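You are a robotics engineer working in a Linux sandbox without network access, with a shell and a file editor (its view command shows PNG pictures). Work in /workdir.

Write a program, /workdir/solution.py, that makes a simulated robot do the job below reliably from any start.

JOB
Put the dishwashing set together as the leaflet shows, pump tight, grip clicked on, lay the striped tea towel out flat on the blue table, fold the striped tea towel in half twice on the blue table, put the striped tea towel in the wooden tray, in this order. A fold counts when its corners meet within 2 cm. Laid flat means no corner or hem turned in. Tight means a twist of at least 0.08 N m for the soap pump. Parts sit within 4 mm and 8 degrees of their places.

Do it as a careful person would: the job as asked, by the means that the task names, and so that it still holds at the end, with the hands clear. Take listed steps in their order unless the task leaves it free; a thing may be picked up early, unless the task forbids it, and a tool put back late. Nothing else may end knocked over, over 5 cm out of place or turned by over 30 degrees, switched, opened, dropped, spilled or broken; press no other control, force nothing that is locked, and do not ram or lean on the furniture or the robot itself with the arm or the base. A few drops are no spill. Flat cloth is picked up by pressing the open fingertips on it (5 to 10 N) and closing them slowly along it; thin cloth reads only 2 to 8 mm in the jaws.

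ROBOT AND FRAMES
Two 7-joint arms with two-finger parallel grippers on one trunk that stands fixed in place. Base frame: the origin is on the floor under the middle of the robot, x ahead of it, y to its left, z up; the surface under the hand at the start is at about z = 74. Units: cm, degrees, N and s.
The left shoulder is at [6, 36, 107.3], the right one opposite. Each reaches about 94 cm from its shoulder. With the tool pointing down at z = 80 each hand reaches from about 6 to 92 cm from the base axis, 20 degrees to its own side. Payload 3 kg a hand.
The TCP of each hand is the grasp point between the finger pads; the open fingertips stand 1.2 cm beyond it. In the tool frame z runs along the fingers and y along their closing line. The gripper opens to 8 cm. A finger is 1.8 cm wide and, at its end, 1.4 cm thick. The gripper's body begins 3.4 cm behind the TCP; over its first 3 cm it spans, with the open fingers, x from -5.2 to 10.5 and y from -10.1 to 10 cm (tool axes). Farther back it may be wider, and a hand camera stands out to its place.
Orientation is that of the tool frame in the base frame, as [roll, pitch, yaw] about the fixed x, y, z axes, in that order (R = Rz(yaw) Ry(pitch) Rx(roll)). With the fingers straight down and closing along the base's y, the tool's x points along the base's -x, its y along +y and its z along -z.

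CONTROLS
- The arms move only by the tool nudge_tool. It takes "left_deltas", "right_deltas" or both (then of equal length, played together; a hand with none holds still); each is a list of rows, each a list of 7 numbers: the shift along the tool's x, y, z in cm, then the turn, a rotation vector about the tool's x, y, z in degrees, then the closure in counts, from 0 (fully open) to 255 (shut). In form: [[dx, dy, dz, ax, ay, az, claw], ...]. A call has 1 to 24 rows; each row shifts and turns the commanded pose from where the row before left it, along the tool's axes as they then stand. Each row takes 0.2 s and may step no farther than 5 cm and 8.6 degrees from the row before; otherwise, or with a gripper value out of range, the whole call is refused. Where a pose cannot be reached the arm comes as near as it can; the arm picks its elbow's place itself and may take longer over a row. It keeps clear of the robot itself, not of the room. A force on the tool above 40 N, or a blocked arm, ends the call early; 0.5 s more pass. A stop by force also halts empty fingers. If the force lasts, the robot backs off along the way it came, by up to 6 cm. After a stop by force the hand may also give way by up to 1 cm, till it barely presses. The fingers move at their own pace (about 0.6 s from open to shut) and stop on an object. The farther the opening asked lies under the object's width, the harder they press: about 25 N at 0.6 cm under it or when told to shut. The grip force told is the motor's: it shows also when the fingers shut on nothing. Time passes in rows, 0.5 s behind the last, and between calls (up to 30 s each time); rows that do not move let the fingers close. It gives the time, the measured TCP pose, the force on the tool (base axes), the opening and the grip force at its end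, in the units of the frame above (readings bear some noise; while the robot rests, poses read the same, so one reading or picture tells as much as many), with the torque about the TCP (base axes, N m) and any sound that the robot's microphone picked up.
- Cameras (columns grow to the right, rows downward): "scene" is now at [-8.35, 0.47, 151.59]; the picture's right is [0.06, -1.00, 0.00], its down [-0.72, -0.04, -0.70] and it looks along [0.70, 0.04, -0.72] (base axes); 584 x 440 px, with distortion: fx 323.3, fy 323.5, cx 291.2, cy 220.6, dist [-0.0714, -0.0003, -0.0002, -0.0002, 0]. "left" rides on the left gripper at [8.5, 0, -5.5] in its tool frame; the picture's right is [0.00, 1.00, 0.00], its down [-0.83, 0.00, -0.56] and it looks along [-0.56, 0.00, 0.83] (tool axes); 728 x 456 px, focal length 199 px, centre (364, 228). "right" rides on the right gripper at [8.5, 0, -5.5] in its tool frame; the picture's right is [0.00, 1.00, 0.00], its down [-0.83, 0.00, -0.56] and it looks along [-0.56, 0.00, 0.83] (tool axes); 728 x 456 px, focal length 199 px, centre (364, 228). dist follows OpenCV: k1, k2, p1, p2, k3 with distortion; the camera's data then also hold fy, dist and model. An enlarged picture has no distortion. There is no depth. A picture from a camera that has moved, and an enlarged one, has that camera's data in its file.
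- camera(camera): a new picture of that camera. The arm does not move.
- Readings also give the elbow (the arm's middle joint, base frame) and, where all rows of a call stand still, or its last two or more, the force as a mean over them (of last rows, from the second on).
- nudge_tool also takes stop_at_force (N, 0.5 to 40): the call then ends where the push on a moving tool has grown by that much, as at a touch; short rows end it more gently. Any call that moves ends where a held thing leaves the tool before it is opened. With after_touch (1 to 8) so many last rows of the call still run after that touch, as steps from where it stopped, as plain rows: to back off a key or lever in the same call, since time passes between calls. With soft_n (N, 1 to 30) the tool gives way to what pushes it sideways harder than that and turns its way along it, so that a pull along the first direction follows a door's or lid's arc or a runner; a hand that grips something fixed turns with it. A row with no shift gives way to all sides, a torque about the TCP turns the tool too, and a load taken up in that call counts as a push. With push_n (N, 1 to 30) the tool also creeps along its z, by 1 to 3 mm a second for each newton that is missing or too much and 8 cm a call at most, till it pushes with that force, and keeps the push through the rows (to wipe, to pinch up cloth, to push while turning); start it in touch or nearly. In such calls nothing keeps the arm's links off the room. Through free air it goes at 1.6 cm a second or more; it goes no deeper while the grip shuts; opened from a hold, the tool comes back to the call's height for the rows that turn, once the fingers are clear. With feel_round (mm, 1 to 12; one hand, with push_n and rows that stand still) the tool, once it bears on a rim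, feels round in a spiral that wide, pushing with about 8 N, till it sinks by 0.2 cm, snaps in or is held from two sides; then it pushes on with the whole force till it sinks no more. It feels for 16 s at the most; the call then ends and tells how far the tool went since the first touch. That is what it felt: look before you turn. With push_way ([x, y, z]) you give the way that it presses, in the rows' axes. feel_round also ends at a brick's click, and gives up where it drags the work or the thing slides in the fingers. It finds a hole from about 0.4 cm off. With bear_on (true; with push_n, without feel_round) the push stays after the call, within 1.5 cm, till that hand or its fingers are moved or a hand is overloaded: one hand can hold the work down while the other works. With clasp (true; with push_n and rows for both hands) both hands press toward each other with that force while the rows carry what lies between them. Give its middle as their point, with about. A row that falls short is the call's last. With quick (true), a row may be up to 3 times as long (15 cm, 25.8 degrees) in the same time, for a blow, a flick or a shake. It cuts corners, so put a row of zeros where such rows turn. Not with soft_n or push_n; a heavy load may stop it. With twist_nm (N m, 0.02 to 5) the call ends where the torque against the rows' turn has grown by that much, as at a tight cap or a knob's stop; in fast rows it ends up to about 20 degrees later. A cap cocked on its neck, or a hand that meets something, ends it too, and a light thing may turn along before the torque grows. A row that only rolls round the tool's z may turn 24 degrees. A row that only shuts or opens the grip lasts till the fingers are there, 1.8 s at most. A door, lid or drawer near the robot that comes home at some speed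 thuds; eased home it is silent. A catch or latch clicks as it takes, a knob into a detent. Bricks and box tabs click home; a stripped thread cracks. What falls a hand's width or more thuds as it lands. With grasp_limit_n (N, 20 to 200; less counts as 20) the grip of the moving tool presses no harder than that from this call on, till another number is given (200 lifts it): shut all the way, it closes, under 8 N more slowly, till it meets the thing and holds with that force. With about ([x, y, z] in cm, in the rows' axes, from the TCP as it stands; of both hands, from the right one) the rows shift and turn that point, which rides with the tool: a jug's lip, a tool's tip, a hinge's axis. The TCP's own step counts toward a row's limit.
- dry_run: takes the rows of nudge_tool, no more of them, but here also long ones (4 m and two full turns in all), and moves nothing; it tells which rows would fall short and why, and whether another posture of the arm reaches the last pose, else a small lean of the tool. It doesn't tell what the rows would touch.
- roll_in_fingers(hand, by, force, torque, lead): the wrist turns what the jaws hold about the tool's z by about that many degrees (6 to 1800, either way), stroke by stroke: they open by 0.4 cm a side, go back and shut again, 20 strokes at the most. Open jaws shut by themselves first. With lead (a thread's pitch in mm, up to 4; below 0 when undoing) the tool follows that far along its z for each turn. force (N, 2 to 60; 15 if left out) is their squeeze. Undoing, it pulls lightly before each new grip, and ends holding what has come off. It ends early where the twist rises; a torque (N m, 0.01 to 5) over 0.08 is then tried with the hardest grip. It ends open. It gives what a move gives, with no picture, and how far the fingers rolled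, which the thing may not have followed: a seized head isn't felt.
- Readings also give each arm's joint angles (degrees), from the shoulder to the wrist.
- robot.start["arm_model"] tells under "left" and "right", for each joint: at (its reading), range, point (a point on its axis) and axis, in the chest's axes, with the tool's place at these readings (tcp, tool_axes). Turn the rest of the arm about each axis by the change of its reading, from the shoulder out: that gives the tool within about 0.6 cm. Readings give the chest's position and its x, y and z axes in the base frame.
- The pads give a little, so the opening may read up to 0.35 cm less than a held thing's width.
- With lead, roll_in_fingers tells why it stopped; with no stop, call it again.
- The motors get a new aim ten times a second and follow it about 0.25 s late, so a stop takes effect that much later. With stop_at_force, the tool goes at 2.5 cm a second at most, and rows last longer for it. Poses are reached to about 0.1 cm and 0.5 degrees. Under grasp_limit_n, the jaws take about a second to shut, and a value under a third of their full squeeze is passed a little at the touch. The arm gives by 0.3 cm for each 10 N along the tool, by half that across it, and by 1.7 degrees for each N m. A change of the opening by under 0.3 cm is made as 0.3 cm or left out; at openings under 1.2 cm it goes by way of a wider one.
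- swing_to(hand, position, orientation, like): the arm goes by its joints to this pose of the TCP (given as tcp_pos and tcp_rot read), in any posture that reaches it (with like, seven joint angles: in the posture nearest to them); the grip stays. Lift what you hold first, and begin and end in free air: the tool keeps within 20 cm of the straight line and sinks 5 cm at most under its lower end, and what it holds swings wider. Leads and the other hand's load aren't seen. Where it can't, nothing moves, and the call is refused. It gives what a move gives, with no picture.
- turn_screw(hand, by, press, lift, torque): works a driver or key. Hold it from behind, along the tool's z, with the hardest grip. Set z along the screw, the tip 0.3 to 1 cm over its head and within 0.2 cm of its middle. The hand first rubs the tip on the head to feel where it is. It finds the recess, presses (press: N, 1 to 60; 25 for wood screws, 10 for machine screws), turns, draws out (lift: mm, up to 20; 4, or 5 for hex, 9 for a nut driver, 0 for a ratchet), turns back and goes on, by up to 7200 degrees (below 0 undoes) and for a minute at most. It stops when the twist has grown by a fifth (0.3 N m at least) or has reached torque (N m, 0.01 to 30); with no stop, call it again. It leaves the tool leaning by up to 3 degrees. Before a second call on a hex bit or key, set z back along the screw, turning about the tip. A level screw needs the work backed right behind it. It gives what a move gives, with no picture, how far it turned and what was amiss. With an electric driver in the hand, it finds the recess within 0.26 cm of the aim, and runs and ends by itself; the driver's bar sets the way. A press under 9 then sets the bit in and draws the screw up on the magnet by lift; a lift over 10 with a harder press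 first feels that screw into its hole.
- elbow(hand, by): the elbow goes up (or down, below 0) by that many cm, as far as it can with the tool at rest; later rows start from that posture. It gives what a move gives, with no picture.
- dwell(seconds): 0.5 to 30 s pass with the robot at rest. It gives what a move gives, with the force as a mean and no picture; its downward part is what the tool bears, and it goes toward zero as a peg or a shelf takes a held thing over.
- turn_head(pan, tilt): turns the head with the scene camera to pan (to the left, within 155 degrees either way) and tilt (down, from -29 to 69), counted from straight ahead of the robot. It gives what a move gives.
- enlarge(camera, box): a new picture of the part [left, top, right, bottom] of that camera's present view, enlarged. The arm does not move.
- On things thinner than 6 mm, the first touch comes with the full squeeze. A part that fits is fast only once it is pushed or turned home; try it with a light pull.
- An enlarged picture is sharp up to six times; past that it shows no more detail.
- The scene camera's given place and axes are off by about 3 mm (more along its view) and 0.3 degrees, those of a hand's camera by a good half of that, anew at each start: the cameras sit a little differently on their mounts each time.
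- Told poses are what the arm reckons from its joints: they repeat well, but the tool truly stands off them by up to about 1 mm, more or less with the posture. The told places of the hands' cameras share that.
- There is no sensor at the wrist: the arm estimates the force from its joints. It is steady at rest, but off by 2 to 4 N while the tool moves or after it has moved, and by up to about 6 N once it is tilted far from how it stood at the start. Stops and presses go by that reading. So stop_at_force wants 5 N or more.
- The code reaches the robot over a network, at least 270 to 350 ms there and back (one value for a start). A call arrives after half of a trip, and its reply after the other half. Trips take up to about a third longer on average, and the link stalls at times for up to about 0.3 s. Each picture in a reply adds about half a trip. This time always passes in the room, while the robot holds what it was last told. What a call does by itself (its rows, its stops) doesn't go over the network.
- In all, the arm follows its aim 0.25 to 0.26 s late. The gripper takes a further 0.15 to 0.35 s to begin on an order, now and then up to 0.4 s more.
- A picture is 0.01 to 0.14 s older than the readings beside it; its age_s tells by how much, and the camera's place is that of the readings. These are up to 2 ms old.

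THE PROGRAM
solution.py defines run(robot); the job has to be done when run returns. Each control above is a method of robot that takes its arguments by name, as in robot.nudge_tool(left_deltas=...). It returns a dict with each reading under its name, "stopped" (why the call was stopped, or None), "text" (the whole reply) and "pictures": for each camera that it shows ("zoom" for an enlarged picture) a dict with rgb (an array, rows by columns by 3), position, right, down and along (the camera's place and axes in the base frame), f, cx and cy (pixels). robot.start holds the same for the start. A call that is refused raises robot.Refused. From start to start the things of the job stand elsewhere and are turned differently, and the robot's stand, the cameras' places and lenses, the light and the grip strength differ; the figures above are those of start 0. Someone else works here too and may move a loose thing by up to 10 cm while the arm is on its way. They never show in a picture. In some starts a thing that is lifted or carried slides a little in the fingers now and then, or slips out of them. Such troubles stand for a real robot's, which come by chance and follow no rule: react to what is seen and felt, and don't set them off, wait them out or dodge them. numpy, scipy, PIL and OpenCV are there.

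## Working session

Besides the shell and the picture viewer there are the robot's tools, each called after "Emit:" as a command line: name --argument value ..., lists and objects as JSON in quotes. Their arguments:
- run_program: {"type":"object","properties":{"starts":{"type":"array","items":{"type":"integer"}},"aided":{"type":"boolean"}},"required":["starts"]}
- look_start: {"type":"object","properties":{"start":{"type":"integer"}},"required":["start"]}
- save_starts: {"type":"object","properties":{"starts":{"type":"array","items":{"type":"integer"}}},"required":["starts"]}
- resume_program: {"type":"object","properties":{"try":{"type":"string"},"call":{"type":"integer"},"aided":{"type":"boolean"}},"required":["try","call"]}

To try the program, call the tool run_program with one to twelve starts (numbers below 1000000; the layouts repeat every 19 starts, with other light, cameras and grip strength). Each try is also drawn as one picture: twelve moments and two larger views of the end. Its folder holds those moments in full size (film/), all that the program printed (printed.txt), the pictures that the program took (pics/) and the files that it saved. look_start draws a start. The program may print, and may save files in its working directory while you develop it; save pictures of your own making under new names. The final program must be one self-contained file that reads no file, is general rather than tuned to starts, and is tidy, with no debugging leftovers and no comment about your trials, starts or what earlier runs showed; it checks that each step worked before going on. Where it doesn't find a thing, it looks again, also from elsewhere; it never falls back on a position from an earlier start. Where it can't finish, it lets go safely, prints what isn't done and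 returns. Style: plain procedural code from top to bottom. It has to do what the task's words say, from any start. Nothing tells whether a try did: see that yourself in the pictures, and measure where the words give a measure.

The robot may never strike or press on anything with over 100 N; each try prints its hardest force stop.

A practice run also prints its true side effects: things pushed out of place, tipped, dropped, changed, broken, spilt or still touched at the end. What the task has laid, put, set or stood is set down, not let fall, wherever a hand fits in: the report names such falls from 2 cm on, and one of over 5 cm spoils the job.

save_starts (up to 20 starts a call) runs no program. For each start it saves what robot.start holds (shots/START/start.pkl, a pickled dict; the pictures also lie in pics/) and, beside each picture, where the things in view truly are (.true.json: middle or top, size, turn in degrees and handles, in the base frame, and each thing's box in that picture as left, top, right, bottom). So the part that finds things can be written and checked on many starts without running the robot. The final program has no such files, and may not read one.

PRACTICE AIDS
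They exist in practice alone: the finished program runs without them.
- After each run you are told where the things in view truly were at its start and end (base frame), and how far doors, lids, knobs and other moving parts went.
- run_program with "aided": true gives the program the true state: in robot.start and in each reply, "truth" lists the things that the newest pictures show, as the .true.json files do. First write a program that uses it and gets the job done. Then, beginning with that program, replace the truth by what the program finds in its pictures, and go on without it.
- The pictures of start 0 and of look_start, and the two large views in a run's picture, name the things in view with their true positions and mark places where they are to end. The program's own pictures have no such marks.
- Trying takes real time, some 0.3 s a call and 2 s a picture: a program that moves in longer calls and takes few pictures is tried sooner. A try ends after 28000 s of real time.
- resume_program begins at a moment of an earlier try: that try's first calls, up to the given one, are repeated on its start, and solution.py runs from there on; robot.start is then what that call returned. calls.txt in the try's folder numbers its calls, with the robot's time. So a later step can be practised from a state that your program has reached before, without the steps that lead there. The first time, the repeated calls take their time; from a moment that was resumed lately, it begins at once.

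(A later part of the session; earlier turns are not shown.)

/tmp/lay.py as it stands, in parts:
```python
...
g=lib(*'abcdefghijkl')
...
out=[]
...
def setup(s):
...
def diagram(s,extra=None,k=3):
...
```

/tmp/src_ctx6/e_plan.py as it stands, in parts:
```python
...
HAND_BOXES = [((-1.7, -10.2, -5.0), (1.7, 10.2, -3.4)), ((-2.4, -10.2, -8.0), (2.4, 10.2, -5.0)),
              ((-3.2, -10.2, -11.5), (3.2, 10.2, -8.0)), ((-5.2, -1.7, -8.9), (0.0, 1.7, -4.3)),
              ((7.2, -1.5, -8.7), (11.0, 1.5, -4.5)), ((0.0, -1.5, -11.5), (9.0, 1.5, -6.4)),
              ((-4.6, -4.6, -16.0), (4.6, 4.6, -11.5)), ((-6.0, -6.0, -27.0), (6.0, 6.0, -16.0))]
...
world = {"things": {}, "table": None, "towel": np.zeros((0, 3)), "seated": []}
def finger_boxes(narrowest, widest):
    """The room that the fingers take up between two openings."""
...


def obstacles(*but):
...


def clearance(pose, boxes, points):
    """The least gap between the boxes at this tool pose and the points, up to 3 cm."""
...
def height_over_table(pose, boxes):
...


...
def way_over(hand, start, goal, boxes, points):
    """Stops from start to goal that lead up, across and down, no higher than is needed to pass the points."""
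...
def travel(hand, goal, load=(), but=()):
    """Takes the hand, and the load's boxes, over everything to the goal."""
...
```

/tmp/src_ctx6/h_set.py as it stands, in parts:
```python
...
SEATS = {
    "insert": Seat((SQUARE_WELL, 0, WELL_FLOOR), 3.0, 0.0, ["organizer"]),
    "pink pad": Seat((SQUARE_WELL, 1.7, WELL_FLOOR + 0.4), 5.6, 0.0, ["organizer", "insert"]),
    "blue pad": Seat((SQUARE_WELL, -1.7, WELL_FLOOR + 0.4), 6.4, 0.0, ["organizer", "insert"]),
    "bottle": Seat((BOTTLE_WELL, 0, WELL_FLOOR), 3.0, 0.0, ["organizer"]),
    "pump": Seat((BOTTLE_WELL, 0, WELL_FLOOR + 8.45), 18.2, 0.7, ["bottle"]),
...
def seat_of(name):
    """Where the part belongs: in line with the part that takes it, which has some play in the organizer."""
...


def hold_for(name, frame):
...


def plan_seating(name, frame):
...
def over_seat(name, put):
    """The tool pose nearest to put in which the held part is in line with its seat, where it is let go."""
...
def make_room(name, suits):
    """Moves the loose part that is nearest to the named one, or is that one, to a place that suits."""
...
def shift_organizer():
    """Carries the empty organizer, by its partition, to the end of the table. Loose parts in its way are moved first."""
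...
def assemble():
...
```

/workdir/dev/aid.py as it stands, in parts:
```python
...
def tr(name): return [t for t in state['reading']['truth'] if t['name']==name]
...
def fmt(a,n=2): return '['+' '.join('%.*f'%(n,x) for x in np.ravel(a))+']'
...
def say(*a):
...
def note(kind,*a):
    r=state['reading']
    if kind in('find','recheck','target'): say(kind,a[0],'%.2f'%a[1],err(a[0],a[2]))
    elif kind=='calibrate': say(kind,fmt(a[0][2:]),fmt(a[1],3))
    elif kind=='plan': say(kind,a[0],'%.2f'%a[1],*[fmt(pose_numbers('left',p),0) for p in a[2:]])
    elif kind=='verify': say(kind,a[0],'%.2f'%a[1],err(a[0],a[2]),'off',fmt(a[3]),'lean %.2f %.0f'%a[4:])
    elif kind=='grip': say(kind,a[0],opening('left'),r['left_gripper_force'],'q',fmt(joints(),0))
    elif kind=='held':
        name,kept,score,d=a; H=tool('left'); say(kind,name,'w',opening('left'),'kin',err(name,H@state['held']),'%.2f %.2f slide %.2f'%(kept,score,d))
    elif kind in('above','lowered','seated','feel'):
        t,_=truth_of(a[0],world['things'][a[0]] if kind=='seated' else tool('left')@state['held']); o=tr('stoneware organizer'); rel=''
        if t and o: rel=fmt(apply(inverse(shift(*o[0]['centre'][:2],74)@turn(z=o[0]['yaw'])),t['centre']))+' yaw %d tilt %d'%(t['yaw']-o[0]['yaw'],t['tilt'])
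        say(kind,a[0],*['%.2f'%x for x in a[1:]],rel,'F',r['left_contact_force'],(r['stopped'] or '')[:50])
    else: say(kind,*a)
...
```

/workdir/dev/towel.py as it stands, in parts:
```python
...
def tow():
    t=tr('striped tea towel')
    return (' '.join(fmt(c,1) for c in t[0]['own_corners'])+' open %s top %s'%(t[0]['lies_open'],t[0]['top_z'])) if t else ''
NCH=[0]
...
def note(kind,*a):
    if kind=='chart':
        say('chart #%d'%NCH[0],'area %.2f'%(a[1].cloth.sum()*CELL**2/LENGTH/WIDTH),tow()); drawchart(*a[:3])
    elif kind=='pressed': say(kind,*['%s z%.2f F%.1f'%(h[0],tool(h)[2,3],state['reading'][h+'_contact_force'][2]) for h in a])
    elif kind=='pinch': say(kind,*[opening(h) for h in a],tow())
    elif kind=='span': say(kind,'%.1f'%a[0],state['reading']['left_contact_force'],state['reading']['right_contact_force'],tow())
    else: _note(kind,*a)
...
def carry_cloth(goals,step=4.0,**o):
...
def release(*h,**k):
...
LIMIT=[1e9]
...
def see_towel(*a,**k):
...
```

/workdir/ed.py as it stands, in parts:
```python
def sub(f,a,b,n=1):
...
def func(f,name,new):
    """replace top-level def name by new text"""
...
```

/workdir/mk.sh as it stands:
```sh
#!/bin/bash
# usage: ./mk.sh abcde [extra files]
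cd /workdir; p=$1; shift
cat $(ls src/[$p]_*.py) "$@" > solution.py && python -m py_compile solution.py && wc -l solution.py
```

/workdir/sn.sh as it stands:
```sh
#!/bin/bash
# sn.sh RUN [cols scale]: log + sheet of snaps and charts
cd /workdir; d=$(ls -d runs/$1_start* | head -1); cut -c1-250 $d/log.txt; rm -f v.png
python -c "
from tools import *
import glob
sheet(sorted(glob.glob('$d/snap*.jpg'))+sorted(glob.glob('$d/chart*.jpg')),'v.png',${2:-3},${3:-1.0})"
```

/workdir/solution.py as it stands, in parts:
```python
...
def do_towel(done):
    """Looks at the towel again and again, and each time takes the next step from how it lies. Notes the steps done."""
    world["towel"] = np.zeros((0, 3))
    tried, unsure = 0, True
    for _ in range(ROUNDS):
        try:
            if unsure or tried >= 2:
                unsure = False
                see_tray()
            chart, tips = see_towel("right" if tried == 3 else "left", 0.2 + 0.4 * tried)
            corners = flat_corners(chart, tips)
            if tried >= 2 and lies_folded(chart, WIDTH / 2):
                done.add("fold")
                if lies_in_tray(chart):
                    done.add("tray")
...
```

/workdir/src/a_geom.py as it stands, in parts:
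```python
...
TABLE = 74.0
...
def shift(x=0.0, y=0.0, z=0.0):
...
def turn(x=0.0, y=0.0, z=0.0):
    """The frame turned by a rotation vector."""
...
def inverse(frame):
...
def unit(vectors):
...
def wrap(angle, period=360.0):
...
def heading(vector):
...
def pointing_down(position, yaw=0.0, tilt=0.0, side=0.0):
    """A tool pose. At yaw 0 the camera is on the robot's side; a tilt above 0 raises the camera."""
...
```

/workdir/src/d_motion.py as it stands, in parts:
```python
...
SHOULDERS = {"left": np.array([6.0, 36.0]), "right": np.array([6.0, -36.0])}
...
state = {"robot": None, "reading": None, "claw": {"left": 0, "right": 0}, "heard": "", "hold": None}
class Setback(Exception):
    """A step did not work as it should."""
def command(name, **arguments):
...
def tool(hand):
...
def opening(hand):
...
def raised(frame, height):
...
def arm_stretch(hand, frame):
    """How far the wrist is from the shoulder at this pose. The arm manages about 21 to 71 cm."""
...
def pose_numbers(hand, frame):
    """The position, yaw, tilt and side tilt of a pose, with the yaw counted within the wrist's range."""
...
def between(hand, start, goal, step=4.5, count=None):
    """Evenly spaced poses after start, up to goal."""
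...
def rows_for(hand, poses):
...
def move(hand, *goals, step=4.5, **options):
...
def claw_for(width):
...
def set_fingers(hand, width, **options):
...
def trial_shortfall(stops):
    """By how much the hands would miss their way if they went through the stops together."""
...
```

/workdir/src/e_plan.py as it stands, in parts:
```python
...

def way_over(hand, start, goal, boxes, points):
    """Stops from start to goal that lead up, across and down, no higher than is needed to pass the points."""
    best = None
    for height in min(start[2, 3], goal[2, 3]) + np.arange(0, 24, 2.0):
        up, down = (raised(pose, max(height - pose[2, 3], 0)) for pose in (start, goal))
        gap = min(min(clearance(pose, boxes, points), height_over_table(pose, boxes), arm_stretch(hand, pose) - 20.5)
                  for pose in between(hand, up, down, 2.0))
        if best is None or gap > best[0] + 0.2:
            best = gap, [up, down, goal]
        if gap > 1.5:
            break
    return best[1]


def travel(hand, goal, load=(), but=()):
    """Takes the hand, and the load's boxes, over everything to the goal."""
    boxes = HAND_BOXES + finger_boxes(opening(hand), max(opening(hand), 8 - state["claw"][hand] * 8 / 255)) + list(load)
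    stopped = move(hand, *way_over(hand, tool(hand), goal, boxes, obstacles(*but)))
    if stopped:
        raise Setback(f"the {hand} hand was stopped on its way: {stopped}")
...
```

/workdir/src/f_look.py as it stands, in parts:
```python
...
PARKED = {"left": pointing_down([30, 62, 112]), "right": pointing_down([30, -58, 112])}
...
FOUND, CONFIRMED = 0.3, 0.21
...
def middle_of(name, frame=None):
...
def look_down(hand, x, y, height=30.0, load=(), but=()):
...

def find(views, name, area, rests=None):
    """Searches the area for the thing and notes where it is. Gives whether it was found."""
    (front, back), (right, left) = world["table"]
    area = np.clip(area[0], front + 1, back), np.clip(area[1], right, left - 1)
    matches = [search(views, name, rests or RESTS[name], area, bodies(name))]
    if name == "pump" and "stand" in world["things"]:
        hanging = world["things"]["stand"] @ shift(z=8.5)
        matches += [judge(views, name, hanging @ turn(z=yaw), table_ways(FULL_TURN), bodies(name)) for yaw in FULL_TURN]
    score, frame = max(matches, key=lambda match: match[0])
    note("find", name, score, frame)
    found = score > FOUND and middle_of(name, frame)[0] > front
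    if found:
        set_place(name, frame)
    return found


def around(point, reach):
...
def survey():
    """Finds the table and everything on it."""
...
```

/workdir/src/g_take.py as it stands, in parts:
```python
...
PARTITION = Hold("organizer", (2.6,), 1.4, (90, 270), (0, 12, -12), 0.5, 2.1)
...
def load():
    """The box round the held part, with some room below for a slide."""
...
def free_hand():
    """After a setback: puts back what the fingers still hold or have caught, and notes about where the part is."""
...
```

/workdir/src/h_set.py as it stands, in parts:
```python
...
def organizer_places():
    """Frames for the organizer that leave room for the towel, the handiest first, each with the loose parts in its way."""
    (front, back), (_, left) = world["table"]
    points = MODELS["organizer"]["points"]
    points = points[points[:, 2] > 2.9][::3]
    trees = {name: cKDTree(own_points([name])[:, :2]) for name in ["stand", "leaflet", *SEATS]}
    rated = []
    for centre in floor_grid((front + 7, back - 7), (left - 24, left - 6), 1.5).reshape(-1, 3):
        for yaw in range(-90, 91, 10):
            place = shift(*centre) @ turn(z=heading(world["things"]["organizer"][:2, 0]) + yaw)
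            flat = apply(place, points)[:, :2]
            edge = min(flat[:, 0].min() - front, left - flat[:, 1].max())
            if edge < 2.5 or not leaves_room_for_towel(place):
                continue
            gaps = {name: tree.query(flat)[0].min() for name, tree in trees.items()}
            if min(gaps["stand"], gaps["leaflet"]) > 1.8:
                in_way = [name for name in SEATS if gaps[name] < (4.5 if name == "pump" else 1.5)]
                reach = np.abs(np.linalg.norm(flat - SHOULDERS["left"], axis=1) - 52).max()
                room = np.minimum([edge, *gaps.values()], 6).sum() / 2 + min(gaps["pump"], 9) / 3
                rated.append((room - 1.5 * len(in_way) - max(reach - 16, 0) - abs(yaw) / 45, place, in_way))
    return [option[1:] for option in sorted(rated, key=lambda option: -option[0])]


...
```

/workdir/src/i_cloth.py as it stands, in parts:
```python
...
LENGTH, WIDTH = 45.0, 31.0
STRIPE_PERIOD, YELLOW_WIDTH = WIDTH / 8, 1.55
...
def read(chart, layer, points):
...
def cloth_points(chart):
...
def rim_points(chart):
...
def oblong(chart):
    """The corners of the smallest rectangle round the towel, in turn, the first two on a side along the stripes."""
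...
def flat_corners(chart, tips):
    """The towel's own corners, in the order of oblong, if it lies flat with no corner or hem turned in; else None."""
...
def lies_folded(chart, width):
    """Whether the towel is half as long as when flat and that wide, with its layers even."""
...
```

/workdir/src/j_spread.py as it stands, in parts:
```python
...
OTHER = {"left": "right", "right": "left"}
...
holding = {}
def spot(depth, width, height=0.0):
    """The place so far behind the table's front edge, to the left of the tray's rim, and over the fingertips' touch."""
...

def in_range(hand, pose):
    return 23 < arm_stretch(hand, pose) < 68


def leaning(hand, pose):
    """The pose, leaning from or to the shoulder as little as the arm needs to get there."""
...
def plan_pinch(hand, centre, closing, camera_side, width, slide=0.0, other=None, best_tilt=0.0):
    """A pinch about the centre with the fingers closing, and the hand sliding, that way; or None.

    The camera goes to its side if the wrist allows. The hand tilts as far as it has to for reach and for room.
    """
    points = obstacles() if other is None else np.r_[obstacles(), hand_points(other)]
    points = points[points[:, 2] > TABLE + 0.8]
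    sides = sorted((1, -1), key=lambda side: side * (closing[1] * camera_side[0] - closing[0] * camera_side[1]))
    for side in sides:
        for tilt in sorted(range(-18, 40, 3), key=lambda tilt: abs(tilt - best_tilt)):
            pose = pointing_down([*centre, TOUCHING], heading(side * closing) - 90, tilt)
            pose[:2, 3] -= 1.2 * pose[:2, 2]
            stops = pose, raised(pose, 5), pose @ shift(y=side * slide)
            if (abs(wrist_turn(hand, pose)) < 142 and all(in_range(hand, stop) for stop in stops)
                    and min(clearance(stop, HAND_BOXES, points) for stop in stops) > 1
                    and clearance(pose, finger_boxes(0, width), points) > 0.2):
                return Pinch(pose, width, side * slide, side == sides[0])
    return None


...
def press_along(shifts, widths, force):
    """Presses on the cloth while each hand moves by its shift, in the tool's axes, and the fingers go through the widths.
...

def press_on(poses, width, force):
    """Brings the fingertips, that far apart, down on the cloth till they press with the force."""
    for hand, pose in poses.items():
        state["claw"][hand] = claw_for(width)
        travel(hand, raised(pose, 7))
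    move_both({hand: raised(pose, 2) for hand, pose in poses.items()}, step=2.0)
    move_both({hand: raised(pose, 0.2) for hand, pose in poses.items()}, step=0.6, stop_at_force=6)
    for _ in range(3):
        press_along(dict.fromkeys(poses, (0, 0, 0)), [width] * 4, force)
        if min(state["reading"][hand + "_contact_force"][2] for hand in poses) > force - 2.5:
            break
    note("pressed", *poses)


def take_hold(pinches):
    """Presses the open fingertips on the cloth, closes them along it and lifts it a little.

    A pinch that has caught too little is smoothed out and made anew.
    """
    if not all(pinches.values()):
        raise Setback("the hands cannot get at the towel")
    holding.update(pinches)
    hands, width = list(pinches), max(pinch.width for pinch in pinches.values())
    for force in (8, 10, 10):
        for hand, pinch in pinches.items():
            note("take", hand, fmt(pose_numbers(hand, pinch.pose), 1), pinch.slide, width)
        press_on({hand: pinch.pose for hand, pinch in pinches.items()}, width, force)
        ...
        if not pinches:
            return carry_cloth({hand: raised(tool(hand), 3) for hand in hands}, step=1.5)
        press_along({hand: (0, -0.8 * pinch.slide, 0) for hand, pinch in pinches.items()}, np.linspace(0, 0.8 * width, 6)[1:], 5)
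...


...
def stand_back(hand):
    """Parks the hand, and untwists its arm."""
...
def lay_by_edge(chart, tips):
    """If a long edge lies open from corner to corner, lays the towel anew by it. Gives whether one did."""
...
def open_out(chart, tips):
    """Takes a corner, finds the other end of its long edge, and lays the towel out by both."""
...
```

```bash
cd /workdir && cat > /tmp/p1.py <<'EOF'
from ed import *
func('e','way_over','''def way_over(hand, start, goal, boxes, points):
    """Stops from start to goal that lead up, across and down, no higher and no farther round than is needed to pass the points."""
    best = None
    sideways = np.cross([0, 0, 1], unit(goal[:3, 3] - start[:3, 3]))
    for detour in (0, 9, -9, 18, -18):
        for height in min(start[2, 3], goal[2, 3]) + np.arange(0, 24, 2.0):
            up, down = (raised(pose, max(height - pose[2, 3], 0)) for pose in (start, goal))
            middle = shift(*detour * sideways) @ between(hand, up, down, count=2)[0]
            gap = min(min(clearance(pose, boxes, points), height_over_table(pose, boxes), arm_stretch(hand, pose) - 20.5)
                      for pose in between(hand, up, middle, 2.0) + between(hand, middle, down, 2.0))
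            if best is None or gap > best[0] + 0.2:
                best = gap, [up, middle, down, goal]
            if gap > 1.5:
                break
        if best[0] > 0.3:
            break
    note("way", best[0], detour)
    return best[1]
''')
sub('j','points = points[points[:, 2] > TABLE + 0.8]','points = points[(points[:, 2] > TABLE + 0.8) & ~over_tray(points[:, :2])]')
sub('j','''def in_range(hand, pose):''','''def over_tray(points, margin=0.0):
    """Which of the places lie within the tray's rim."""
    tray = world["things"]["tray"]
    return (np.abs((points - tray[:2, 3]) @ tray[:2, :2]) < np.add([14, 10.5], margin)).all(1)


def in_range(hand, pose):''')
EOF
python /tmp/p1.py; sed -i "s/    elif kind=='calibrate': say/    elif kind=='way':\n        if a[0]<0.3 or a[1]: say(kind,'%.1f'%a[0],a[1])\n    elif kind=='calibrate': say/" dev/aid.py
cat > /tmp/t22.py <<'EOF'
exec(open('/tmp/lay.py').read())
g['approach']=lambda h,t:t
g['trial_shortfall']=lambda s:0
def gp(h,t): state['hold']=h; state['held']=inverse(t)@world['things'][h.part]; state['at']=t
g['grip_part']=gp; g['look_for']=lambda n:0
ways=[]
def carry(goal):
    g['tool']=lambda h:state['at']; n=len(out)
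    way_over('left',raised(state['at'],1.5),goal,HAND_BOXES+finger_boxes(state['hold'].width,state['hold'].width)+load(),obstacles(state['hold'].part))
    w=out.pop()[1]; ways.append('%s:%.1f%s'%(state['hold'].part.split()[-1][:4],w[0],'/%d'%w[1] if w[1] else ''))
g['carry']=carry
def pd(p,h): world['things'][state['hold'].part]=p@state['held']
g['put_down']=pd
for s in map(int,sys.argv[1:]):
    W=setup(s); out.clear(); ways.clear(); t0=time.time()
    if 'leaflet' not in W: W['leaflet']=shift(*spot(39,55)[:2],74)
    try: shift_organizer()
    except Setback as e: print('STUCK',e)
    for n in SEATS:
        for k in range(4):
            out.clear(); p=plan_seating(n,W[n])
            if p:
                gp(hold_for(n,W[n]),p[0]); seat=SEATS[n]; carry(raised(over_seat(n,p[1]),seat.rim-seat.place[2]-seat.over+3)); break
            try: make_room(n,lambda part, frame: plan_seating(n, frame) is not None if part == n else np.linalg.norm(middle_of(part, frame) - middle_of(n)) > 16)
            except Setback: ways.append(f' [{n} STUCK]')
        else: ways.append(f' [{n} NEVER]')
        W[n]=seat_of(n)@turn(z=180); world['seated'].append(n)
    print(s,*ways,round(time.time()-t0),flush=True)
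EOF
nproc; for l in "0 1 2 3 4" "5 6 7 8 9" "10 11 12 13" "14 15 16 17 18"; do timeout 500 python /tmp/t22.py $l > "/tmp/t22_${l%% *}.txt" 2>&1 & done; wait; cat /tmp/t22_*.txt
```

```text
2
0 orga:2.8 inse:1.9 pad:2.4 pad:1.7 bott:2.5 pump:1.7 cup:2.9 cake:2.0 head:1.7 grip:1.9 25
1 pad:1.6 orga:2.4 inse:1.8 pad:2.0 pad:1.7 bott:2.4 pump:2.1 pump:2.0 cup:2.9 cake:2.1 head:1.9 grip:2.0 63
2 orga:3.0 inse:2.1 pad:2.4 pad:2.4 bott:2.7 pump:2.0 cup:2.9 cake:2.0 head:1.7 grip:2.2 25
3 pump:1.5 orga:3.0 inse:1.9 pad:1.8 pad:2.4 bott:2.4 pump:2.0 cup:2.0 cake:1.6 head:2.5 grip:2.4 31
4 pad:1.9 bott:2.5 orga:2.4 inse:2.2 pad:2.3 pad:1.7 bott:2.4 pump:1.6 cup:2.9 cake:2.0 head:1.7 grip:1.8 27
10 pump:2.4 orga:2.4 inse:2.2 pad:2.4 pad:2.3 bott:2.4 pump:1.7 cup:2.9 cake:2.0 head:1.7 grip:1.8 40
11 orga:3.0 inse:2.3 pad:2.1 pad:2.4 bott:2.4 pump:3.0 pump:1.5 cup:2.9 cake:2.0 head:1.7 grip:1.9 28
12 orga:1.7 inse:1.5 pad:1.7 pad:1.6 pad:2.5 bott:1.8 pump:1.7 cup:2.9 cake:2.0 head:1.7 grip:1.7 26
13 inse:1.9 inse:2.7 pad:2.1 pad:2.4 bott:2.5 pump:1.6 cup:2.9 cake:2.0 head:1.7 grip:1.8 13
14 pump:2.2 orga:1.9 inse:3.0 inse:1.9 pad:1.8 pad:2.1 bott:2.4 pump:1.9 cup:2.9 cake:1.7 head:1.7 grip:2.1 45
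15 pump:2.2 orga:3.0 inse:2.7 pad:3.0 pad:2.6 bott:2.5 pump:1.7 cup:2.9 cake:2.0 head:1.7 grip:2.2 41
16 bott:2.4 orga:2.4 inse:2.4 pad:2.4 pad:2.4 bott:2.4 pump:2.8 pump:1.8 cup:2.9 cake:2.0 head:1.7 grip:2.1 41
17 orga:2.8 inse:1.8 pad:2.7 pad:1.5 bott:2.5 pump:2.1 pump:1.9 cup:2.9 cake:2.0 head:1.7 grip:1.6 19
18 pad:3.0 orga:3.0 inse:3.0 inse:2.4 pad:1.7 pad:2.4 bott:2.5 pump:2.4 pump:1.7 cup:2.9 cake:2.0 head:1.7 grip:1.9 19
5 orga:2.1 inse:1.8 pad:1.6 pad:2.8 bott:2.0 pump:1.9 cup:2.9 cake:2.0 head:1.7 grip:2.0 25
6 orga:3.0 inse:1.7 pad:2.8 pad:2.6 bott:2.0 pump:1.6 cup:2.9 cake:2.0 head:1.7 grip:1.9 23
7 pad:2.7 orga:2.1 inse:2.5 pad:2.9 pad:1.7 bott:2.4 pump:1.6 cup:2.9 cake:2.0 head:1.7 grip:1.9 39
8 cup:3.0 orga:3.0 inse:1.5 pad:2.0 pad:2.6 bott:3.0 pump:2.1 cup:2.9 cake:2.0 head:1.7 grip:1.5 32
9 pad:2.4 orga:2.7 inse:2.4 pad:1.7 pad:2.2 bott:2.4 pump:2.2 pump:1.5 cup:3.0 cake:2.5 head:2.4 grip:2.4 30
```

```bash
cd /workdir && cat > /tmp/t23.py <<'EOF'
exec(open('/tmp/lay.py').read())
W=setup(14); print(world['table']); 
for n,F in W.items(): print(n,F[:3,3].round(1),round(heading(F[:2,0])))
take=pointing_down([56,27,76.6],0,12); put=pointing_down([75,56,76.6],90,12)
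state['hold']=PARTITION; state['held']=inverse(take)@W['organizer']
w=way_over('left',raised(take,1.5),raised(put,2.5),HAND_BOXES+finger_boxes(1.4,1.4)+load(),obstacles('organizer'))
print(out,[pose_numbers('left',p).round() for p in w]); cv2.imwrite('/workdir/v.png',diagram(14,put@state['held'],6))
EOF
rm -f v.png; python /tmp/t23.py; grep -E "find|leaflet" runs/019_start14/log.txt | head -16 | cut -c1-120
```

```text
((24.9, 84.9), (-55.0, 65.0))
organizer [56.1 29.3 74. ] -90
insert [45.8 24.2 74. ] -170
bottle [42.7 34.2 74. ] -108
cup [32.9 21.5 74. ] -67
cake [53.9 11.6 74. ] -135
brush head [35.9  5.1 74. ] 169
pump [49.8 53.2 76.2] 155
brush grip [35.8 38.2 74. ] -178
tray [ 45. -32.  74.] 0
stand [51.1 47.4 74. ] -61
leaflet [63.2 25.9 74. ] -3
pink pad [36.7 44.7 74. ] -20
blue pad [28.7 37.6 74. ] 82
[('way', (np.float64(0.3766705200683891), 9))] [array([ 56.,  27., 100.,   0.,  12.,  -0.]), array([ 58.,  46., 100.,  45.,  12.,  -0.]), array([ 75.,  56., 100.,  90.,  12.,  -0.]), array([75., 56., 79., 90., 12., -0.])]
   5.5 find tray 0.73 @[45.25 -32.09 75.10]
  15.2 find organizer 0.58 e[-0.27 -0.04 -0.08] y0.3
  35.2 find stand 0.71 e[-0.11 -0.01 -0.05]
  35.2 find pink pad 0.87 e[-0.01 -0.03 -0.00] y0.7
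  35.2 find blue pad 0.83 e[-0.00 -0.05 -0.00] y-1.3
  35.2 find bottle 0.55 e[-0.08 -0.09 -0.00]
  35.2 find cake 0.86 e[0.02 -0.11 -0.00]
  35.2 find brush head 0.77 e[0.05 -0.13 -0.00]
  35.2 find brush grip 0.67 e[-0.06 -0.12 -0.05]
  35.2 find insert 0.69 e[-0.10 -0.07 -0.00] y0.8
  35.2 find cup 0.72 e[-0.02 -0.07 -0.05]
  35.2 find pump 0.54 e[-0.16 -0.14 0.29] tilt102/102
```

View /workdir/v.png

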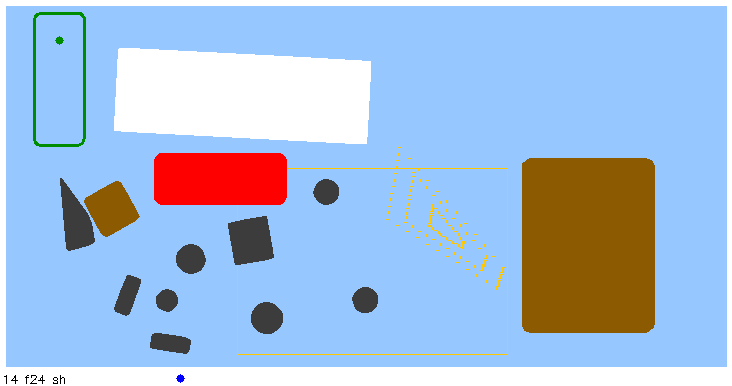

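```bash
cd /workdir && cat > /tmp/p2.py <<'EOF'
from ed import *
sub('e','if best[0] > 0.3:','if best[0] > 1:')
sub('h','''                rated.append((room - 1.5 * len(in_way) - max(reach - 16, 0) - abs(yaw) / 45, place, in_way))''',
'''                behind = centre[0] > world["things"]["leaflet"][0, 3]
                rated.append((room - 1.5 * len(in_way) - max(reach - 16, 0) - abs(yaw) / 45 - 2 * behind, place, in_way))''')
sub('j','''def take_hold(pinches):''','''def take_hold(pinches, lift=3.0):''')
sub('j','''return carry_cloth({hand: raised(tool(hand), 3) for hand in hands}, step=1.5)''','''return carry_cloth({hand: raised(tool(hand), lift) for hand in hands}, step=lift / 2 if lift < 4 else 1.0)''')
sub('j','''step=lift / 2 if lift < 4 else 1.0)''','''step=1.2)''')
sub('j','''def press_on(poses, width, force):''','''def close_along(hand, goal, widths):
    """Takes the hand to the goal without pressing, while the fingers go through the widths. Gives why it stopped early, or None."""
    rows = rows_for(hand, between(hand, tool(hand), goal, count=len(widths)))
    state["claw"][hand] = claw_for(widths[-1])
    rows = [[*row[:6], claw_for(width)] for row, width in zip(rows, widths)]
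    return command("nudge_tool", **{hand + "_deltas": rows}, grasp_limit_n=200)["stopped"]


def press_on(poses, width, force):''')
EOF
python /tmp/p2.py
cat > src/k_fold.py <<'EOF'
# ---------------------------------------------------------------- folding the towel and putting it away

ROUNDS = 24
FOLD_PINCH, RIDGE_WIDTH = 7.0, 3.8
FIRST_LEAD, SECOND_LEAD = 0.4, 0.5

# The way of the folded towel's closed corner into the tray: depth, width and height as for spot, and where the corner
# points. The arc swings the trailing towel round by a quarter turn, as the tray needs it.
WAY_INTO_TRAY = [(34, 1, 4, -58), (36, -9, 4.5, -66), (30, -16, 4.5, -92), (21, -17, 3.5, -122), (12, -16.7, 2, -145)]


def short_ends(corners):
    """The middles of the towel's two ends: the left one, then the right one."""
    return np.array(sorted([(corners[1] + corners[2]) / 2, (corners[3] + corners[0]) / 2], key=lambda end: -end[1]))


def on_middle_line(chart, place, across):
    """The point near the place that lies on the towel's long middle line, which is the border of a yellow stripe."""
    points = cloth_points(chart)
    offsets, yellow = (points - place) @ across, read(chart, chart.yellow, points)
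    near = yellow & (np.abs(offsets) < 1.5 * STRIPE_PERIOD) & (np.linalg.norm(points - place, axis=1) < 2.2 * STRIPE_PERIOD)
    stripe = np.angle(np.exp(2j * np.pi * offsets[near] / STRIPE_PERIOD).sum()) * STRIPE_PERIOD / (2 * np.pi)
    border = stripe - np.sign(offsets.mean() - offsets[yellow].mean()) * YELLOW_WIDTH / 2
    note("middle", fmt(place), "%.2f" % wrap(border, STRIPE_PERIOD))
    return place + np.clip(wrap(border, STRIPE_PERIOD), -1, 1) * across


def drape(pinches, end):
    """The hands' poses that fold the flat towel at the pinches.

    They lift it till its halves hang back to back, and lay it down by drawing it to the right, up to the end.
    It comes down at a low slope, so that its hems are swept behind it.
    """
    middle = np.mean([pinch.pose[:2, 3] for pinch in pinches.values()], axis=0)
    hanging = (LENGTH - pinches["right"].width) / 2
    turned = turn(z=wrap(90 - heading(pinches["right"].pose[:2, 1]), 180))
    stops = [(hanging + 8.5, hanging + 3), (hanging - 1.5, hanging - 2.5), (3, 2.5), (0, 1)]
    moves = [shift(z=hanging + 3)] + [shift(*end + [0, short], height) @ turned @ shift(*-middle) for short, height in stops]
    return [{hand: leaning(hand, move @ pinch.pose) for hand, pinch in pinches.items()} for move in moves]


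def fold_across(corners):
    """Lays the flat towel's ends on each other, with the crease to the right. The nearer hand may lean out of the way."""
    near, far = sorted(corners.reshape(2, 2, 2).mean(1) + [0, FIRST_LEAD], key=lambda edge: edge[0])
    line = unit(far - near)
    across = np.array([-line[1], line[0]])
    end = spot(WIDTH / 2 + 4, np.clip(-11 - world["tray rim"], 11, 22))[:2]

    def shortfall(pinches):
        stops = drape(pinches, end)
        return trial_shortfall([stops[0], {hand: pinch.pose for hand, pinch in pinches.items()}, *stops])

    for hand in OTHER:
        stand_back(hand)
    options = [{hand: plan_pinch(hand, far - 1.4 * line, across, line, 6),
                OTHER[hand]: plan_pinch(OTHER[hand], near + 1.5 * line, across, line, 6, best_tilt=tilt)}
               for tilt in (0, 12, 24, 36) for hand in sorted(OTHER, key=lambda hand: abs(SHOULDERS[hand][1] - far[1]))]
    options = [pinches for pinches in options if all(pinches.values())]
    if not options:
        raise Setback("the hands cannot get at the towel")
    pinches = min(options, key=shortfall)
    take_hold(pinches)
    for goals in drape(pinches, end):
        carry_cloth(goals, step=2.0)
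    release(*pinches, wipe=(0, -4.5))


def take_ridge(pinch):
    """Gathers a ridge of both layers under the left fingertips, and shuts them on it just off the table.

    Pressing all the way, they would draw in the upper layer alone.
    """
    holding["left"] = pinch
    press_on({"left": pinch.pose}, FOLD_PINCH, 5)
    press_along({"left": (0, 0, 0)}, np.linspace(FOLD_PINCH, RIDGE_WIDTH, 5)[1:], 5)
    above = raised(pinch.pose, tool("left")[2, 3] - pinch.pose[2, 3] + 0.75)
    close_along("left", above, [RIDGE_WIDTH] * 2)
    close_along("left", above, np.linspace(RIDGE_WIDTH, 0, 5)[1:])
    note("pinch", "left", "right")


def fold_along(chart):
    """Lays the once folded towel's long edges on each other.

    The right hand first raises the closed end, which ridges up both layers together as far as the open end.
    The hems are then hung past the table's front edge and drawn back over it, so that none gets tucked in.
    """
    left, right = short_ends(oblong(chart))
    line = unit(right - left)
    across = np.array([-line[1], line[0]])
    left, right = (on_middle_line(chart, place, across) - [SECOND_LEAD, 0] for place in (left + 3.2 * line, right - 2.2 * line))
    for hand in OTHER:
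        stand_back(hand)
    pinches = {"left": plan_pinch("left", left, across, -line, FOLD_PINCH), "right": plan_pinch("right", right, across, line, FOLD_PINCH)}
    if not pinches["left"]:
        raise Setback("the left hand cannot get at the towel")
    take_hold({"right": pinches["right"]}, lift=5)
    take_ridge(pinches["left"])
    span = np.linalg.norm(tool("left")[:3, 3] - tool("right")[:3, 3]) - 0.2
    for depth, height in ((left[0] - world["table"][0][0], 16), (-3.5, 17), (-3.5, 9), (8, 3), (21, 2.5), (24.2, 1)):
        goals = {}
        for hand, y in (("left", left[1]), ("right", left[1] - span)):
            pose = turn(z=-90 - heading(line)) @ pinches[hand].pose
            pose[:3, 3] = spot(depth, y - world["tray rim"], height)
            goals[hand] = leaning(hand, pose)
        carry_cloth(goals, step=2.0)
        note("layers", depth, height, opening("left"), opening("right"))
    release("left", "right", wipe=(4.5, 0))


def see_tray():
    """Notes where the tray is now."""
    stand_back("left")
    for offset in ((0, 0), (-6, 8), (6, -8)):
        x, y = middle_of("tray")[:2] + offset
        if find([look_down("right", x, y, 34)], "tray", around((x, y), 14)):
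            return
    raise Setback("the tray was not found")


def take_all_layers(corner, inward):
    """Squeezes the corner between fingertips that graze the table on either side of it."""
    pinch = plan_pinch("right", corner + 2.6 * inward, np.array([-inward[1], inward[0]]), -inward, 8)
    if not pinch:
        raise Setback("the right hand cannot get at the towel")
    holding["right"], state["claw"]["right"] = pinch, 0
    travel("right", raised(pinch.pose, 5))
    move("right", raised(pinch.pose, 1), step=2.0)
    move("right", raised(pinch.pose, -0.6), step=0.15, stop_at_force=6)
    move("right", raised(tool("right"), 0.02))
    stopped = close_along("right", shift(*2 * inward) @ tool("right"), np.linspace(8, 0, 15)[1:])
    set_fingers("right", 0, grasp_limit_n=200)
    note("pinch", "right")
    if stopped or opening("right") < 0.15:
        raise Setback("the fingers got no good hold of the towel")


def put_in_tray(chart):
    """Takes the folded towel by its closed corner and draws it over the rim into the tray."""
    corners = oblong(chart)
    closed = np.argmax(corners[:, 0] - corners[:, 1])
    corner, opposite = corners[closed], corners[closed - 2]
    stand_back("left")
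    take_all_layers(corner, unit(unit(corners[closed - 1] - corner) + unit(corners[closed - 3] - corner)))
    grasp = turn(z=-heading(corner - opposite)) @ shift(*-tool("right")[:3, 3]) @ tool("right")
    carry_cloth({"right": raised(tool("right"), 2.5)}, step=1.5)
    tray = world["things"]["tray"]
    moved = shift(*tray[:2, 3]) @ turn(z=wrap(heading(tray[:2, 0]), 180)) @ shift(*-spot(20, -11)[:2])
    for depth, width, height, pointing in WAY_INTO_TRAY:
        carry_cloth({"right": leaning("right", moved @ shift(*spot(depth, width, height)) @ turn(z=pointing) @ grasp)}, step=1.5)
    move("right", raised(tool("right"), -0.8))
    set_fingers("right", 4.5)
    release("right")


def do_towel(done):
    """Looks at the towel again and again, and each time takes the next step from how it lies. Notes the steps done."""
    world["towel"] = np.zeros((0, 3))
    tried, unsure = 0, True
    for _ in range(ROUNDS):
        try:
            if unsure or tried == 2:
                unsure = False
                see_tray()
            chart, tips = see_towel("right" if tried == 3 else "left", 0.2 + 0.4 * tried)
            corners = flat_corners(chart, tips)
            if tried >= 2 and lies_folded(chart, WIDTH / 2):
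                done.add("fold")
                if over_tray(rim_points(chart), 1.5).all():
                    done.add("tray")
                    return
                tried = 3
                put_in_tray(chart)
            elif tried >= 1 and lies_folded(chart, WIDTH):
                tried = 2
                fold_along(chart)
            elif corners is not None:
                done.add("flat")
                tried = 1
                fold_across(corners)
            else:
                done -= {"flat", "fold"}
                tried = 0
                if not lay_by_edge(chart, tips):
                    open_out(chart, tips)
        except Setback as setback:
            note("SETBACK", setback)
            unsure = True
            if holding:
                release(*holding)


EOF
cat > src/l_run.py <<'EOF'
# ---------------------------------------------------------------- the job

STEPS = {"set": "put the dishwashing set together", "flat": "lay the towel out flat", "fold": "fold the towel twice",
         "tray": "put the towel in the tray"}


def run(robot):
    state.update(robot=robot, reading=robot.start)
    done = set()
    try:
        survey()
        assemble()
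        done.add("set")
        do_towel(done)
    except Setback as setback:
        print("Stopped:", setback)
    try:
        if holding:
            release(*holding)
        if state["hold"] and "set" not in done:
            free_hand()
        for hand in PARKED:
            stand_back(hand)
    except Setback as setback:
        print("The hands could not be parked:", setback)
    for step, words in STEPS.items():
        if step not in done:
            print("Not done:", words)
EOF
grep -n "def sub\|def func" -A8 ed.py; cat dev/towel.py | grep -n "SNAP"
```

```text
1:def sub(f,a,b,n=1):
2-    f=f if '/' in f else [x for x in __import__('glob').glob('src/*.py') if x.split('/')[1].startswith(f)][0]
3-    s=open(f).read(); assert a in s,(f,a); open(f,'w').write(s.replace(a,b,n))
4:def func(f,name,new):
5-    """replace top-level def name by new text"""
6-    import re
7-    f=f if '/' in f else [x for x in __import__('glob').glob('src/*.py') if x.split('/')[1].startswith(f)][0]
8-    s=open(f).read(); m=re.search(r'^def %s\(.*?(?=\n\n\n|\Z)'%name,s,re.S|re.M); assert m,(f,name)
9-    open(f,'w').write(s[:m.start()]+new.strip('\n')+s[m.end():] if new else s[:m.start()]+s[m.end()+3:])
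84:    if who in SNAP and step<=2.0 or (who=="lay_down" and "lay_down" in SNAP and step==2.5): snap(who); say("  at",*[fmt(tool(h)[:3,3],1) for h in goals],tow(),'q',*[fmt(joints(h)[:3],0) for h in goals])
89:SNAP=['drape','lay_down']
```

```bash
cd /workdir && cat > /tmp/p3.py <<'EOF'
from ed import *
sub('f_look','def find(views, name, area, rests=None):','def find(views, name, area, rests=None, least=FOUND):')
sub('f_look','found = score > FOUND and middle_of','found = score > least and middle_of')
func('k','see_tray','''def see_tray():
    """Notes where the tray is now. The towel may hide much of it."""
    stand_back("left")
    for offset in ((0, 0), (-6, 8), (6, -8)):
        x, y = middle_of("tray")[:2] + offset
        if find([look_down("right", x, y, 34)], "tray", around((x, y), 14), least=CONFIRMED):
            world["tray rim"] = middle_of("tray")[1] + 11
            return
    raise Setback("the tray was not found")
''')
sub('k','if unsure or tried == 2:','if unsure or tried >= 2:')
sub('k','''shift(*tray[:2, 3]) @ turn(z=wrap(heading(tray[:2, 0]), 180)) @ shift(*-spot(20, -11)[:2])''','''shift(*tray[:2, 3]) @ turn(z=wrap(heading(tray[:2, 0]), 180)) @ shift(*-spot(20, -11)[:2])''')
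sub('dev/towel.py',"""' open %s top %s'%(t[0]['lies_open'],t[0]['top_z']))""","""' open %s top %s D %.2f'%(t[0]['lies_open'],t[0]['top_z'],max(np.linalg.norm(np.subtract(a,b)) for a in t[0]['own_corners'] for b in t[0]['own_corners'])))""")
sub('dev/towel.py',"SNAP=['drape','lay_down']","SNAP=[]")
sub('dev/towel.py',"    elif kind=='span':","    elif kind=='layers': say(kind,*a,tow())\n    elif kind=='span':")
EOF
python /tmp/p3.py; cat > dev/e23.py <<'EOF'
def run(robot):
    setup(robot,[0.06,-0.03,-0.42]); world['things']['leaflet']=shift(80,23,74); LIMIT[0]=state['reading']['t']+330; done=set()
    try: do_towel(done)
    except TimeoutError: pass
    say('DONE',done,tr('striped tea towel'),tr('wooden tray'))
EOF
./mk.sh a-l dev/aid.py dev/towel.py dev/x.py dev/e23.py
```

```text
2306 solution.py
```

Emit:
resume_program --try "022_start18" --call 268 --aided true

```text
start 18: the program ran to its end; ended at 1046 s after 127 calls; force stops 0; side effects: st grid on the floor; st pad1 on the floor; st pad2 on the floor; st bottle on the floor; st pump on the floor; st soap on the floor; picture: runs/053_start18/film.png
truly, at the start (base frame, cm): stoneware organizer middle [71.6, 26.5, 75.5], turned -102.0 degrees; drain insert middle [58.0, 20.5, 76.3], turned -15.0 degrees; scouring pad middle [64.9, 45.8, 76.5], turned -130.0 degrees; scouring pad middle [47.2, 13.4, 76.5], turned -122.0 degrees; amber soap bottle middle [70.8, -2.8, 79.1], turned 87.0 degrees; brush cup middle [47.3, -3.6, 75.4], turned 3.0 degrees; dish soap cake middle [54.3, 8.9, 74.6], turned -20.0 degrees; pot brush head middle [47.1, 21.9, 76.3], turned -96.0 degrees; soap pump middle [51.2, 6.6, 76.2], turned 33.0 degrees; pot brush grip middle [61.5, -1.3, 75.8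], turned 40.0 degrees; striped tea towel middle [68.0, -15.7, 76.7], its own corners [[69.4, -14.0, 74.3], [78.9, -8.5, 76.7], [66.7, -10.9, 79.8], [62.1, -27.8, 74.1]], 16% lying open; blue table top [69.9, -5.0, 74.0], turned -90.0 degrees; tray top [60.0, -42.0, 74.5], turned -90.0 degrees; pump stand middle [57.5, 34.0, 78.2], turned -90.0 degrees; wooden tray middle [60.0, -42.0, 75.1], turned -90.0 degrees
truly, at the end (base frame, cm): stoneware organizer middle [68.9, 40.0, 75.5], turned -82.0 degrees; drain insert middle [37.2, 67.5, 2.8], turned 31.0 degrees; scouring pad middle [42.8, 79.5, 1.7], turned 155.0 degrees; scouring pad middle [41.8, 75.5, 2.9], turned 154.0 degrees; amber soap bottle middle [55.7, 70.5, 2.9], turned 90.0 degrees; pot brush head middle [38.6, 71.0, 2.8], turned 133.0 degrees; striped tea towel middle [54.0, -6.4, 75.0], its own corners [[68.4, 16.2, 74.1], [46.2, 15.9, 77.0], [46.1, -29.1, 77.1], [68.8, -28.8, 74.1]], 80% lying open; blue table top [69.9, -5.0, 74.0], turned -90.0 degrees; tray top [60.0, -42.0, 74.5], turned -90.0 degrees; wooden tray middle [60.0, -42.0, 75.1], turned -90.0 degrees; pump stand middle [57.5, 34.0, 78.2], turned -90.0 degrees; leaflet middle [89.7, 23.0, 87.3], turned -90.0 degrees
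```

```bash
cd /workdir && ./sn.sh 053 3 1.0
```

```text
 715.2 table ((39.9, 99.9), (-65.0, 55.0)) leaflet None [41.1 -28.3 74.3] [72.5 -28.3 74.1] [72.1 16.7 74.5] [41.1 16.4 74.1] open 0.99 top 74.6 D 54.64
 726.4 find tray 0.79 e[0.03 0.01 0.00]
 740.3 chart #0 area 1.05 [41.1 -28.3 74.3] [72.5 -28.3 74.1] [72.1 16.7 74.5] [41.1 16.4 74.1] open 0.99 top 74.6 D 54.64
 740.3 flat [46.1 45.2 45.5 45.5 45.5 45.7 45.2 45.9 45.9 45.7 45.9 45.4] [31.8 31.8 32.0 32.2 32.0 32.2 32.2 32.2 32.2 32.2 32.4 32.4]
 746.2 trial every row is in reach
 746.2 trial every row is in reach
 746.2 trial every row is in reach
 746.2 trial every row is in reach
 746.2 trial every row is in reach
 746.2 trial every row is in reach
 746.2 trial every row is in reach
 746.2 trial every row is in reach
 746.2 take right [71.2 -5.5 75.3 180.4 -0.0 -0.0] -0.0 6
 746.2 take left [42.8 -5.7 75.3 -179.6 -0.0 -0.0] -0.0 6
 768.6 pressed r z75.38 F8.5 l z75.44 F7.3
 779.0 pinch 0.25 0.25 [41.1 -26.0 74.3] [72.6 -25.8 74.1] [72.1 14.6 74.6] [40.9 14.1 74.1] open 0.9 top 76.0 D 51.08
 803.3 released ('right', 'left') {'wipe': (0, -4.5)} [43.2 9.1 74.1] [74.6 9.0 75.0] [74.5 9.7 75.2] [43.6 9.6 74.2] open 0.52 top 75.4 D 31.41
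 817.7 chart #1 area 0.52 [43.2 9.1 74.1] [74.6 9.0 75.0] [74.5 9.7 75.2] [43.6 9.6 74.2] open 0.52 top 75.4 D 31.41
 817.7 folded [23.4 32.0] [22.8 22.6 22.8 22.6 22.8 23.2 22.8 23.2 23.2 22.8 23.0 23.0] [32.0 32.0 31.8 31.8 31.8 31.8 31.8 31.8 32.0 31.8 31.6 31.8]
 817.7 middle [59.30 7.00] 0.23
 817.7 middle [59.30 -11.00] 0.30
 827.3 take right [59.1 -11.0 75.3 90.0 -0.0 -0.0] -0.0 7.0
 837.3 pressed r z75.44 F7.8
 841.6    ! nudge_tool stopped in row 7 (right hand): the held thing left the tool; the commanded pose is now the measured one []
 847.9 pinch 0.62 [43.3 7.8 74.1] [74.5 8.0 75.0] [74.4 8.6 75.2] [43.7 8.4 74.2] open 0.48 top 76.2 D 31.21
 859.7 pressed l z75.58 F5.1
 867.2 pinch 1.32 0.62 [45.4 7.6 74.1] [72.5 7.7 75.0] [72.4 8.4 75.2] [46.5 8.4 74.2] open 0.42 top 80.4 D 27.12
 869.8 layers 19.129454373479348 16 1.32 0.59 [52.9 3.8 74.3] [63.1 3.4 75.1] [62.3 9.1 76.6] [58.0 9.8 77.8] open 0.12 top 91.8 D 11.03
 873.2 layers -3.5 17 1.32 0.59 [39.2 2.3 74.0] [45.3 -0.4 75.0] [39.2 9.1 77.5] [35.3 10.0 78.8] open 0.13 top 92.8 D 14.92
 875.1 layers -3.5 9 1.32 0.59 [39.3 2.2 73.5] [45.2 0.6 75.1] [38.5 8.4 70.4] [34.7 9.7 70.8] open 0.14 top 84.9 D 14.54
 877.6 layers 8 3 1.32 0.62 [39.2 2.1 73.8] [45.9 1.1 74.5] [38.0 7.7 70.4] [36.9 8.5 72.1] open 0.21 top 79.2 D 11.90
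 879.9 layers 21 2.5 1.32 0.62 [39.6 -3.0 74.1] [49.9 -0.2 74.1] [48.2 9.0 74.1] [49.4 9.6 74.7] open 0.29 top 78.4 D 15.97
 881.2 layers 24.2 1 1.32 0.62 [42.5 -3.6 74.1] [52.5 -0.5 74.1] [50.9 8.8 74.1] [52.1 9.4 74.7] open 0.29 top 77.6 D 16.17
 888.1 released ('left', 'right') {'wipe': (4.5, 0)} [42.3 -3.3 74.1] [52.5 -0.3 74.1] [51.1 9.0 74.1] [54.5 10.6 74.1] open 0.33 top 78.1 D 18.49
 897.0 find tray 0.80 e[0.01 -0.01 0.00]
 907.2 chart #2 area 0.33 [42.3 -3.3 74.1] [52.5 -0.3 74.1] [51.1 9.0 74.1] [54.5 10.6 74.1] open 0.33 top 78.1 D 18.49
 907.2 folded [27.5 24.6] [22.7 22.8 23.2 23.9 25.4 26.7 27.1 22.8 16.7 11.9 8.0 4.8] [16.8 16.7 16.2 17.9 20.2 22.7 24.5 22.3 20.1 18.2 11.1 4.6]
 907.2 folded [27.5 24.6] [22.7 22.8 23.2 23.9 25.4 26.7 27.1 22.8 16.7 11.9 8.0 4.8] [16.8 16.7 16.2 17.9 20.2 22.7 24.5 22.3 20.1 18.2 11.1 4.6]
 907.2 tip [67.9 9.0] 0.88
 913.1 take right [63.4 8.6 75.3 80.0 -0.0 -0.0] 2.5 5.0
 923.8 pressed r z75.50 F8.3
 926.3 pinch 0.2 [42.3 -3.4 74.1] [52.5 -0.3 74.1] [50.8 9.3 74.1] [54.9 11.0 74.7] open 0.31 top 77.8 D 19.14
 945.8 chart #3 area 0.43 [59.9 -2.7 76.3] [60.4 -3.1 76.4] [54.1 -26.0 75.2] [51.2 -36.8 81.1] open 0.38 top 82.2 D 35.52
 945.8 tip [46.5 -4.2] 1.00
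 945.8 take left [51.0 -4.6 75.3 -80.0 -0.0 -0.0] 2.5 5.0
 955.9 pressed l z75.59 F7.9
 958.4 pinch 0.17 [59.8 -2.3 74.7] [61.1 -1.5 75.3] [54.2 -25.9 75.3] [51.2 -36.7 81.3] open 0.35 top 82.2 D 37.05
 970.9 span 43.0 [1.3, -5.8, 1.6] [1.2, 3.0, -0.8] [56.1 15.8 104.6] [55.2 14.5 92.9] [54.4 -29.6 92.8] [59.4 -29.1 104.8] open 0.12 top 113.5 D 46.94
 984.3 released ('left', 'right') {} [45.7 16.7 74.6] [57.1 16.3 75.3] [58.3 -28.7 74.1] [46.9 -28.2 74.3] open 0.68 top 75.3 D 47.12
 997.4 pressed l z75.42 F6.4 r z75.39 F6.6
1011.3 chart #4 area 0.72 [57.6 16.7 74.6] [69.1 16.2 75.3] [70.3 -28.7 74.1] [58.8 -28.2 74.3] open 0.69 top 75.3 D 47.15
1011.3 flat [45.5 45.8 46.0 45.6 46.1 45.4 45.6 45.4 45.5 45.2 45.8 46.2] [21.8 22.2 22.1 22.2 22.2 22.0 22.0 21.8 21.9 21.8 22.0 21.8]
1011.3 take left [65.2 15.6 75.3 -85.0 -0.0 -0.0] -2.5 5.0
1011.3 take right [66.5 -27.6 75.3 90.0 -0.0 -0.0] 2.5 5.0
1026.7 pressed l z75.45 F8.8 r z75.39 F7.9
1029.2 pinch 0.5 0.25 [57.8 16.4 74.8] [64.9 16.2 74.1] [65.9 -28.6 74.1] [59.3 -28.2 74.4] open 0.59 top 76.0 D 45.73
1038.6 span 43.6 [1.7, -2.3, -1.0] [1.6, 0.5, -2.4] [55.2 15.6 86.3] [57.1 15.6 110.4] [56.2 -30.0 110.0] [56.1 -29.1 86.1] open 0.06 top 113.8 D 51.40
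1045.3 DONE set() [{'name': 'striped tea towel', 'centre': [54.0, -6.4, 75.0], 'corners': [[44.8, -29.2, 78.5], [68.8, -28.8, 74.1], [68.4, 16.2, 74.1], [44.8, 16.3, 78.4]], 'top_z': 80.3, 'own_corners': [[68.4, 16.2, 74.1], [46.2, 15.9, 76.9], [46.1
```

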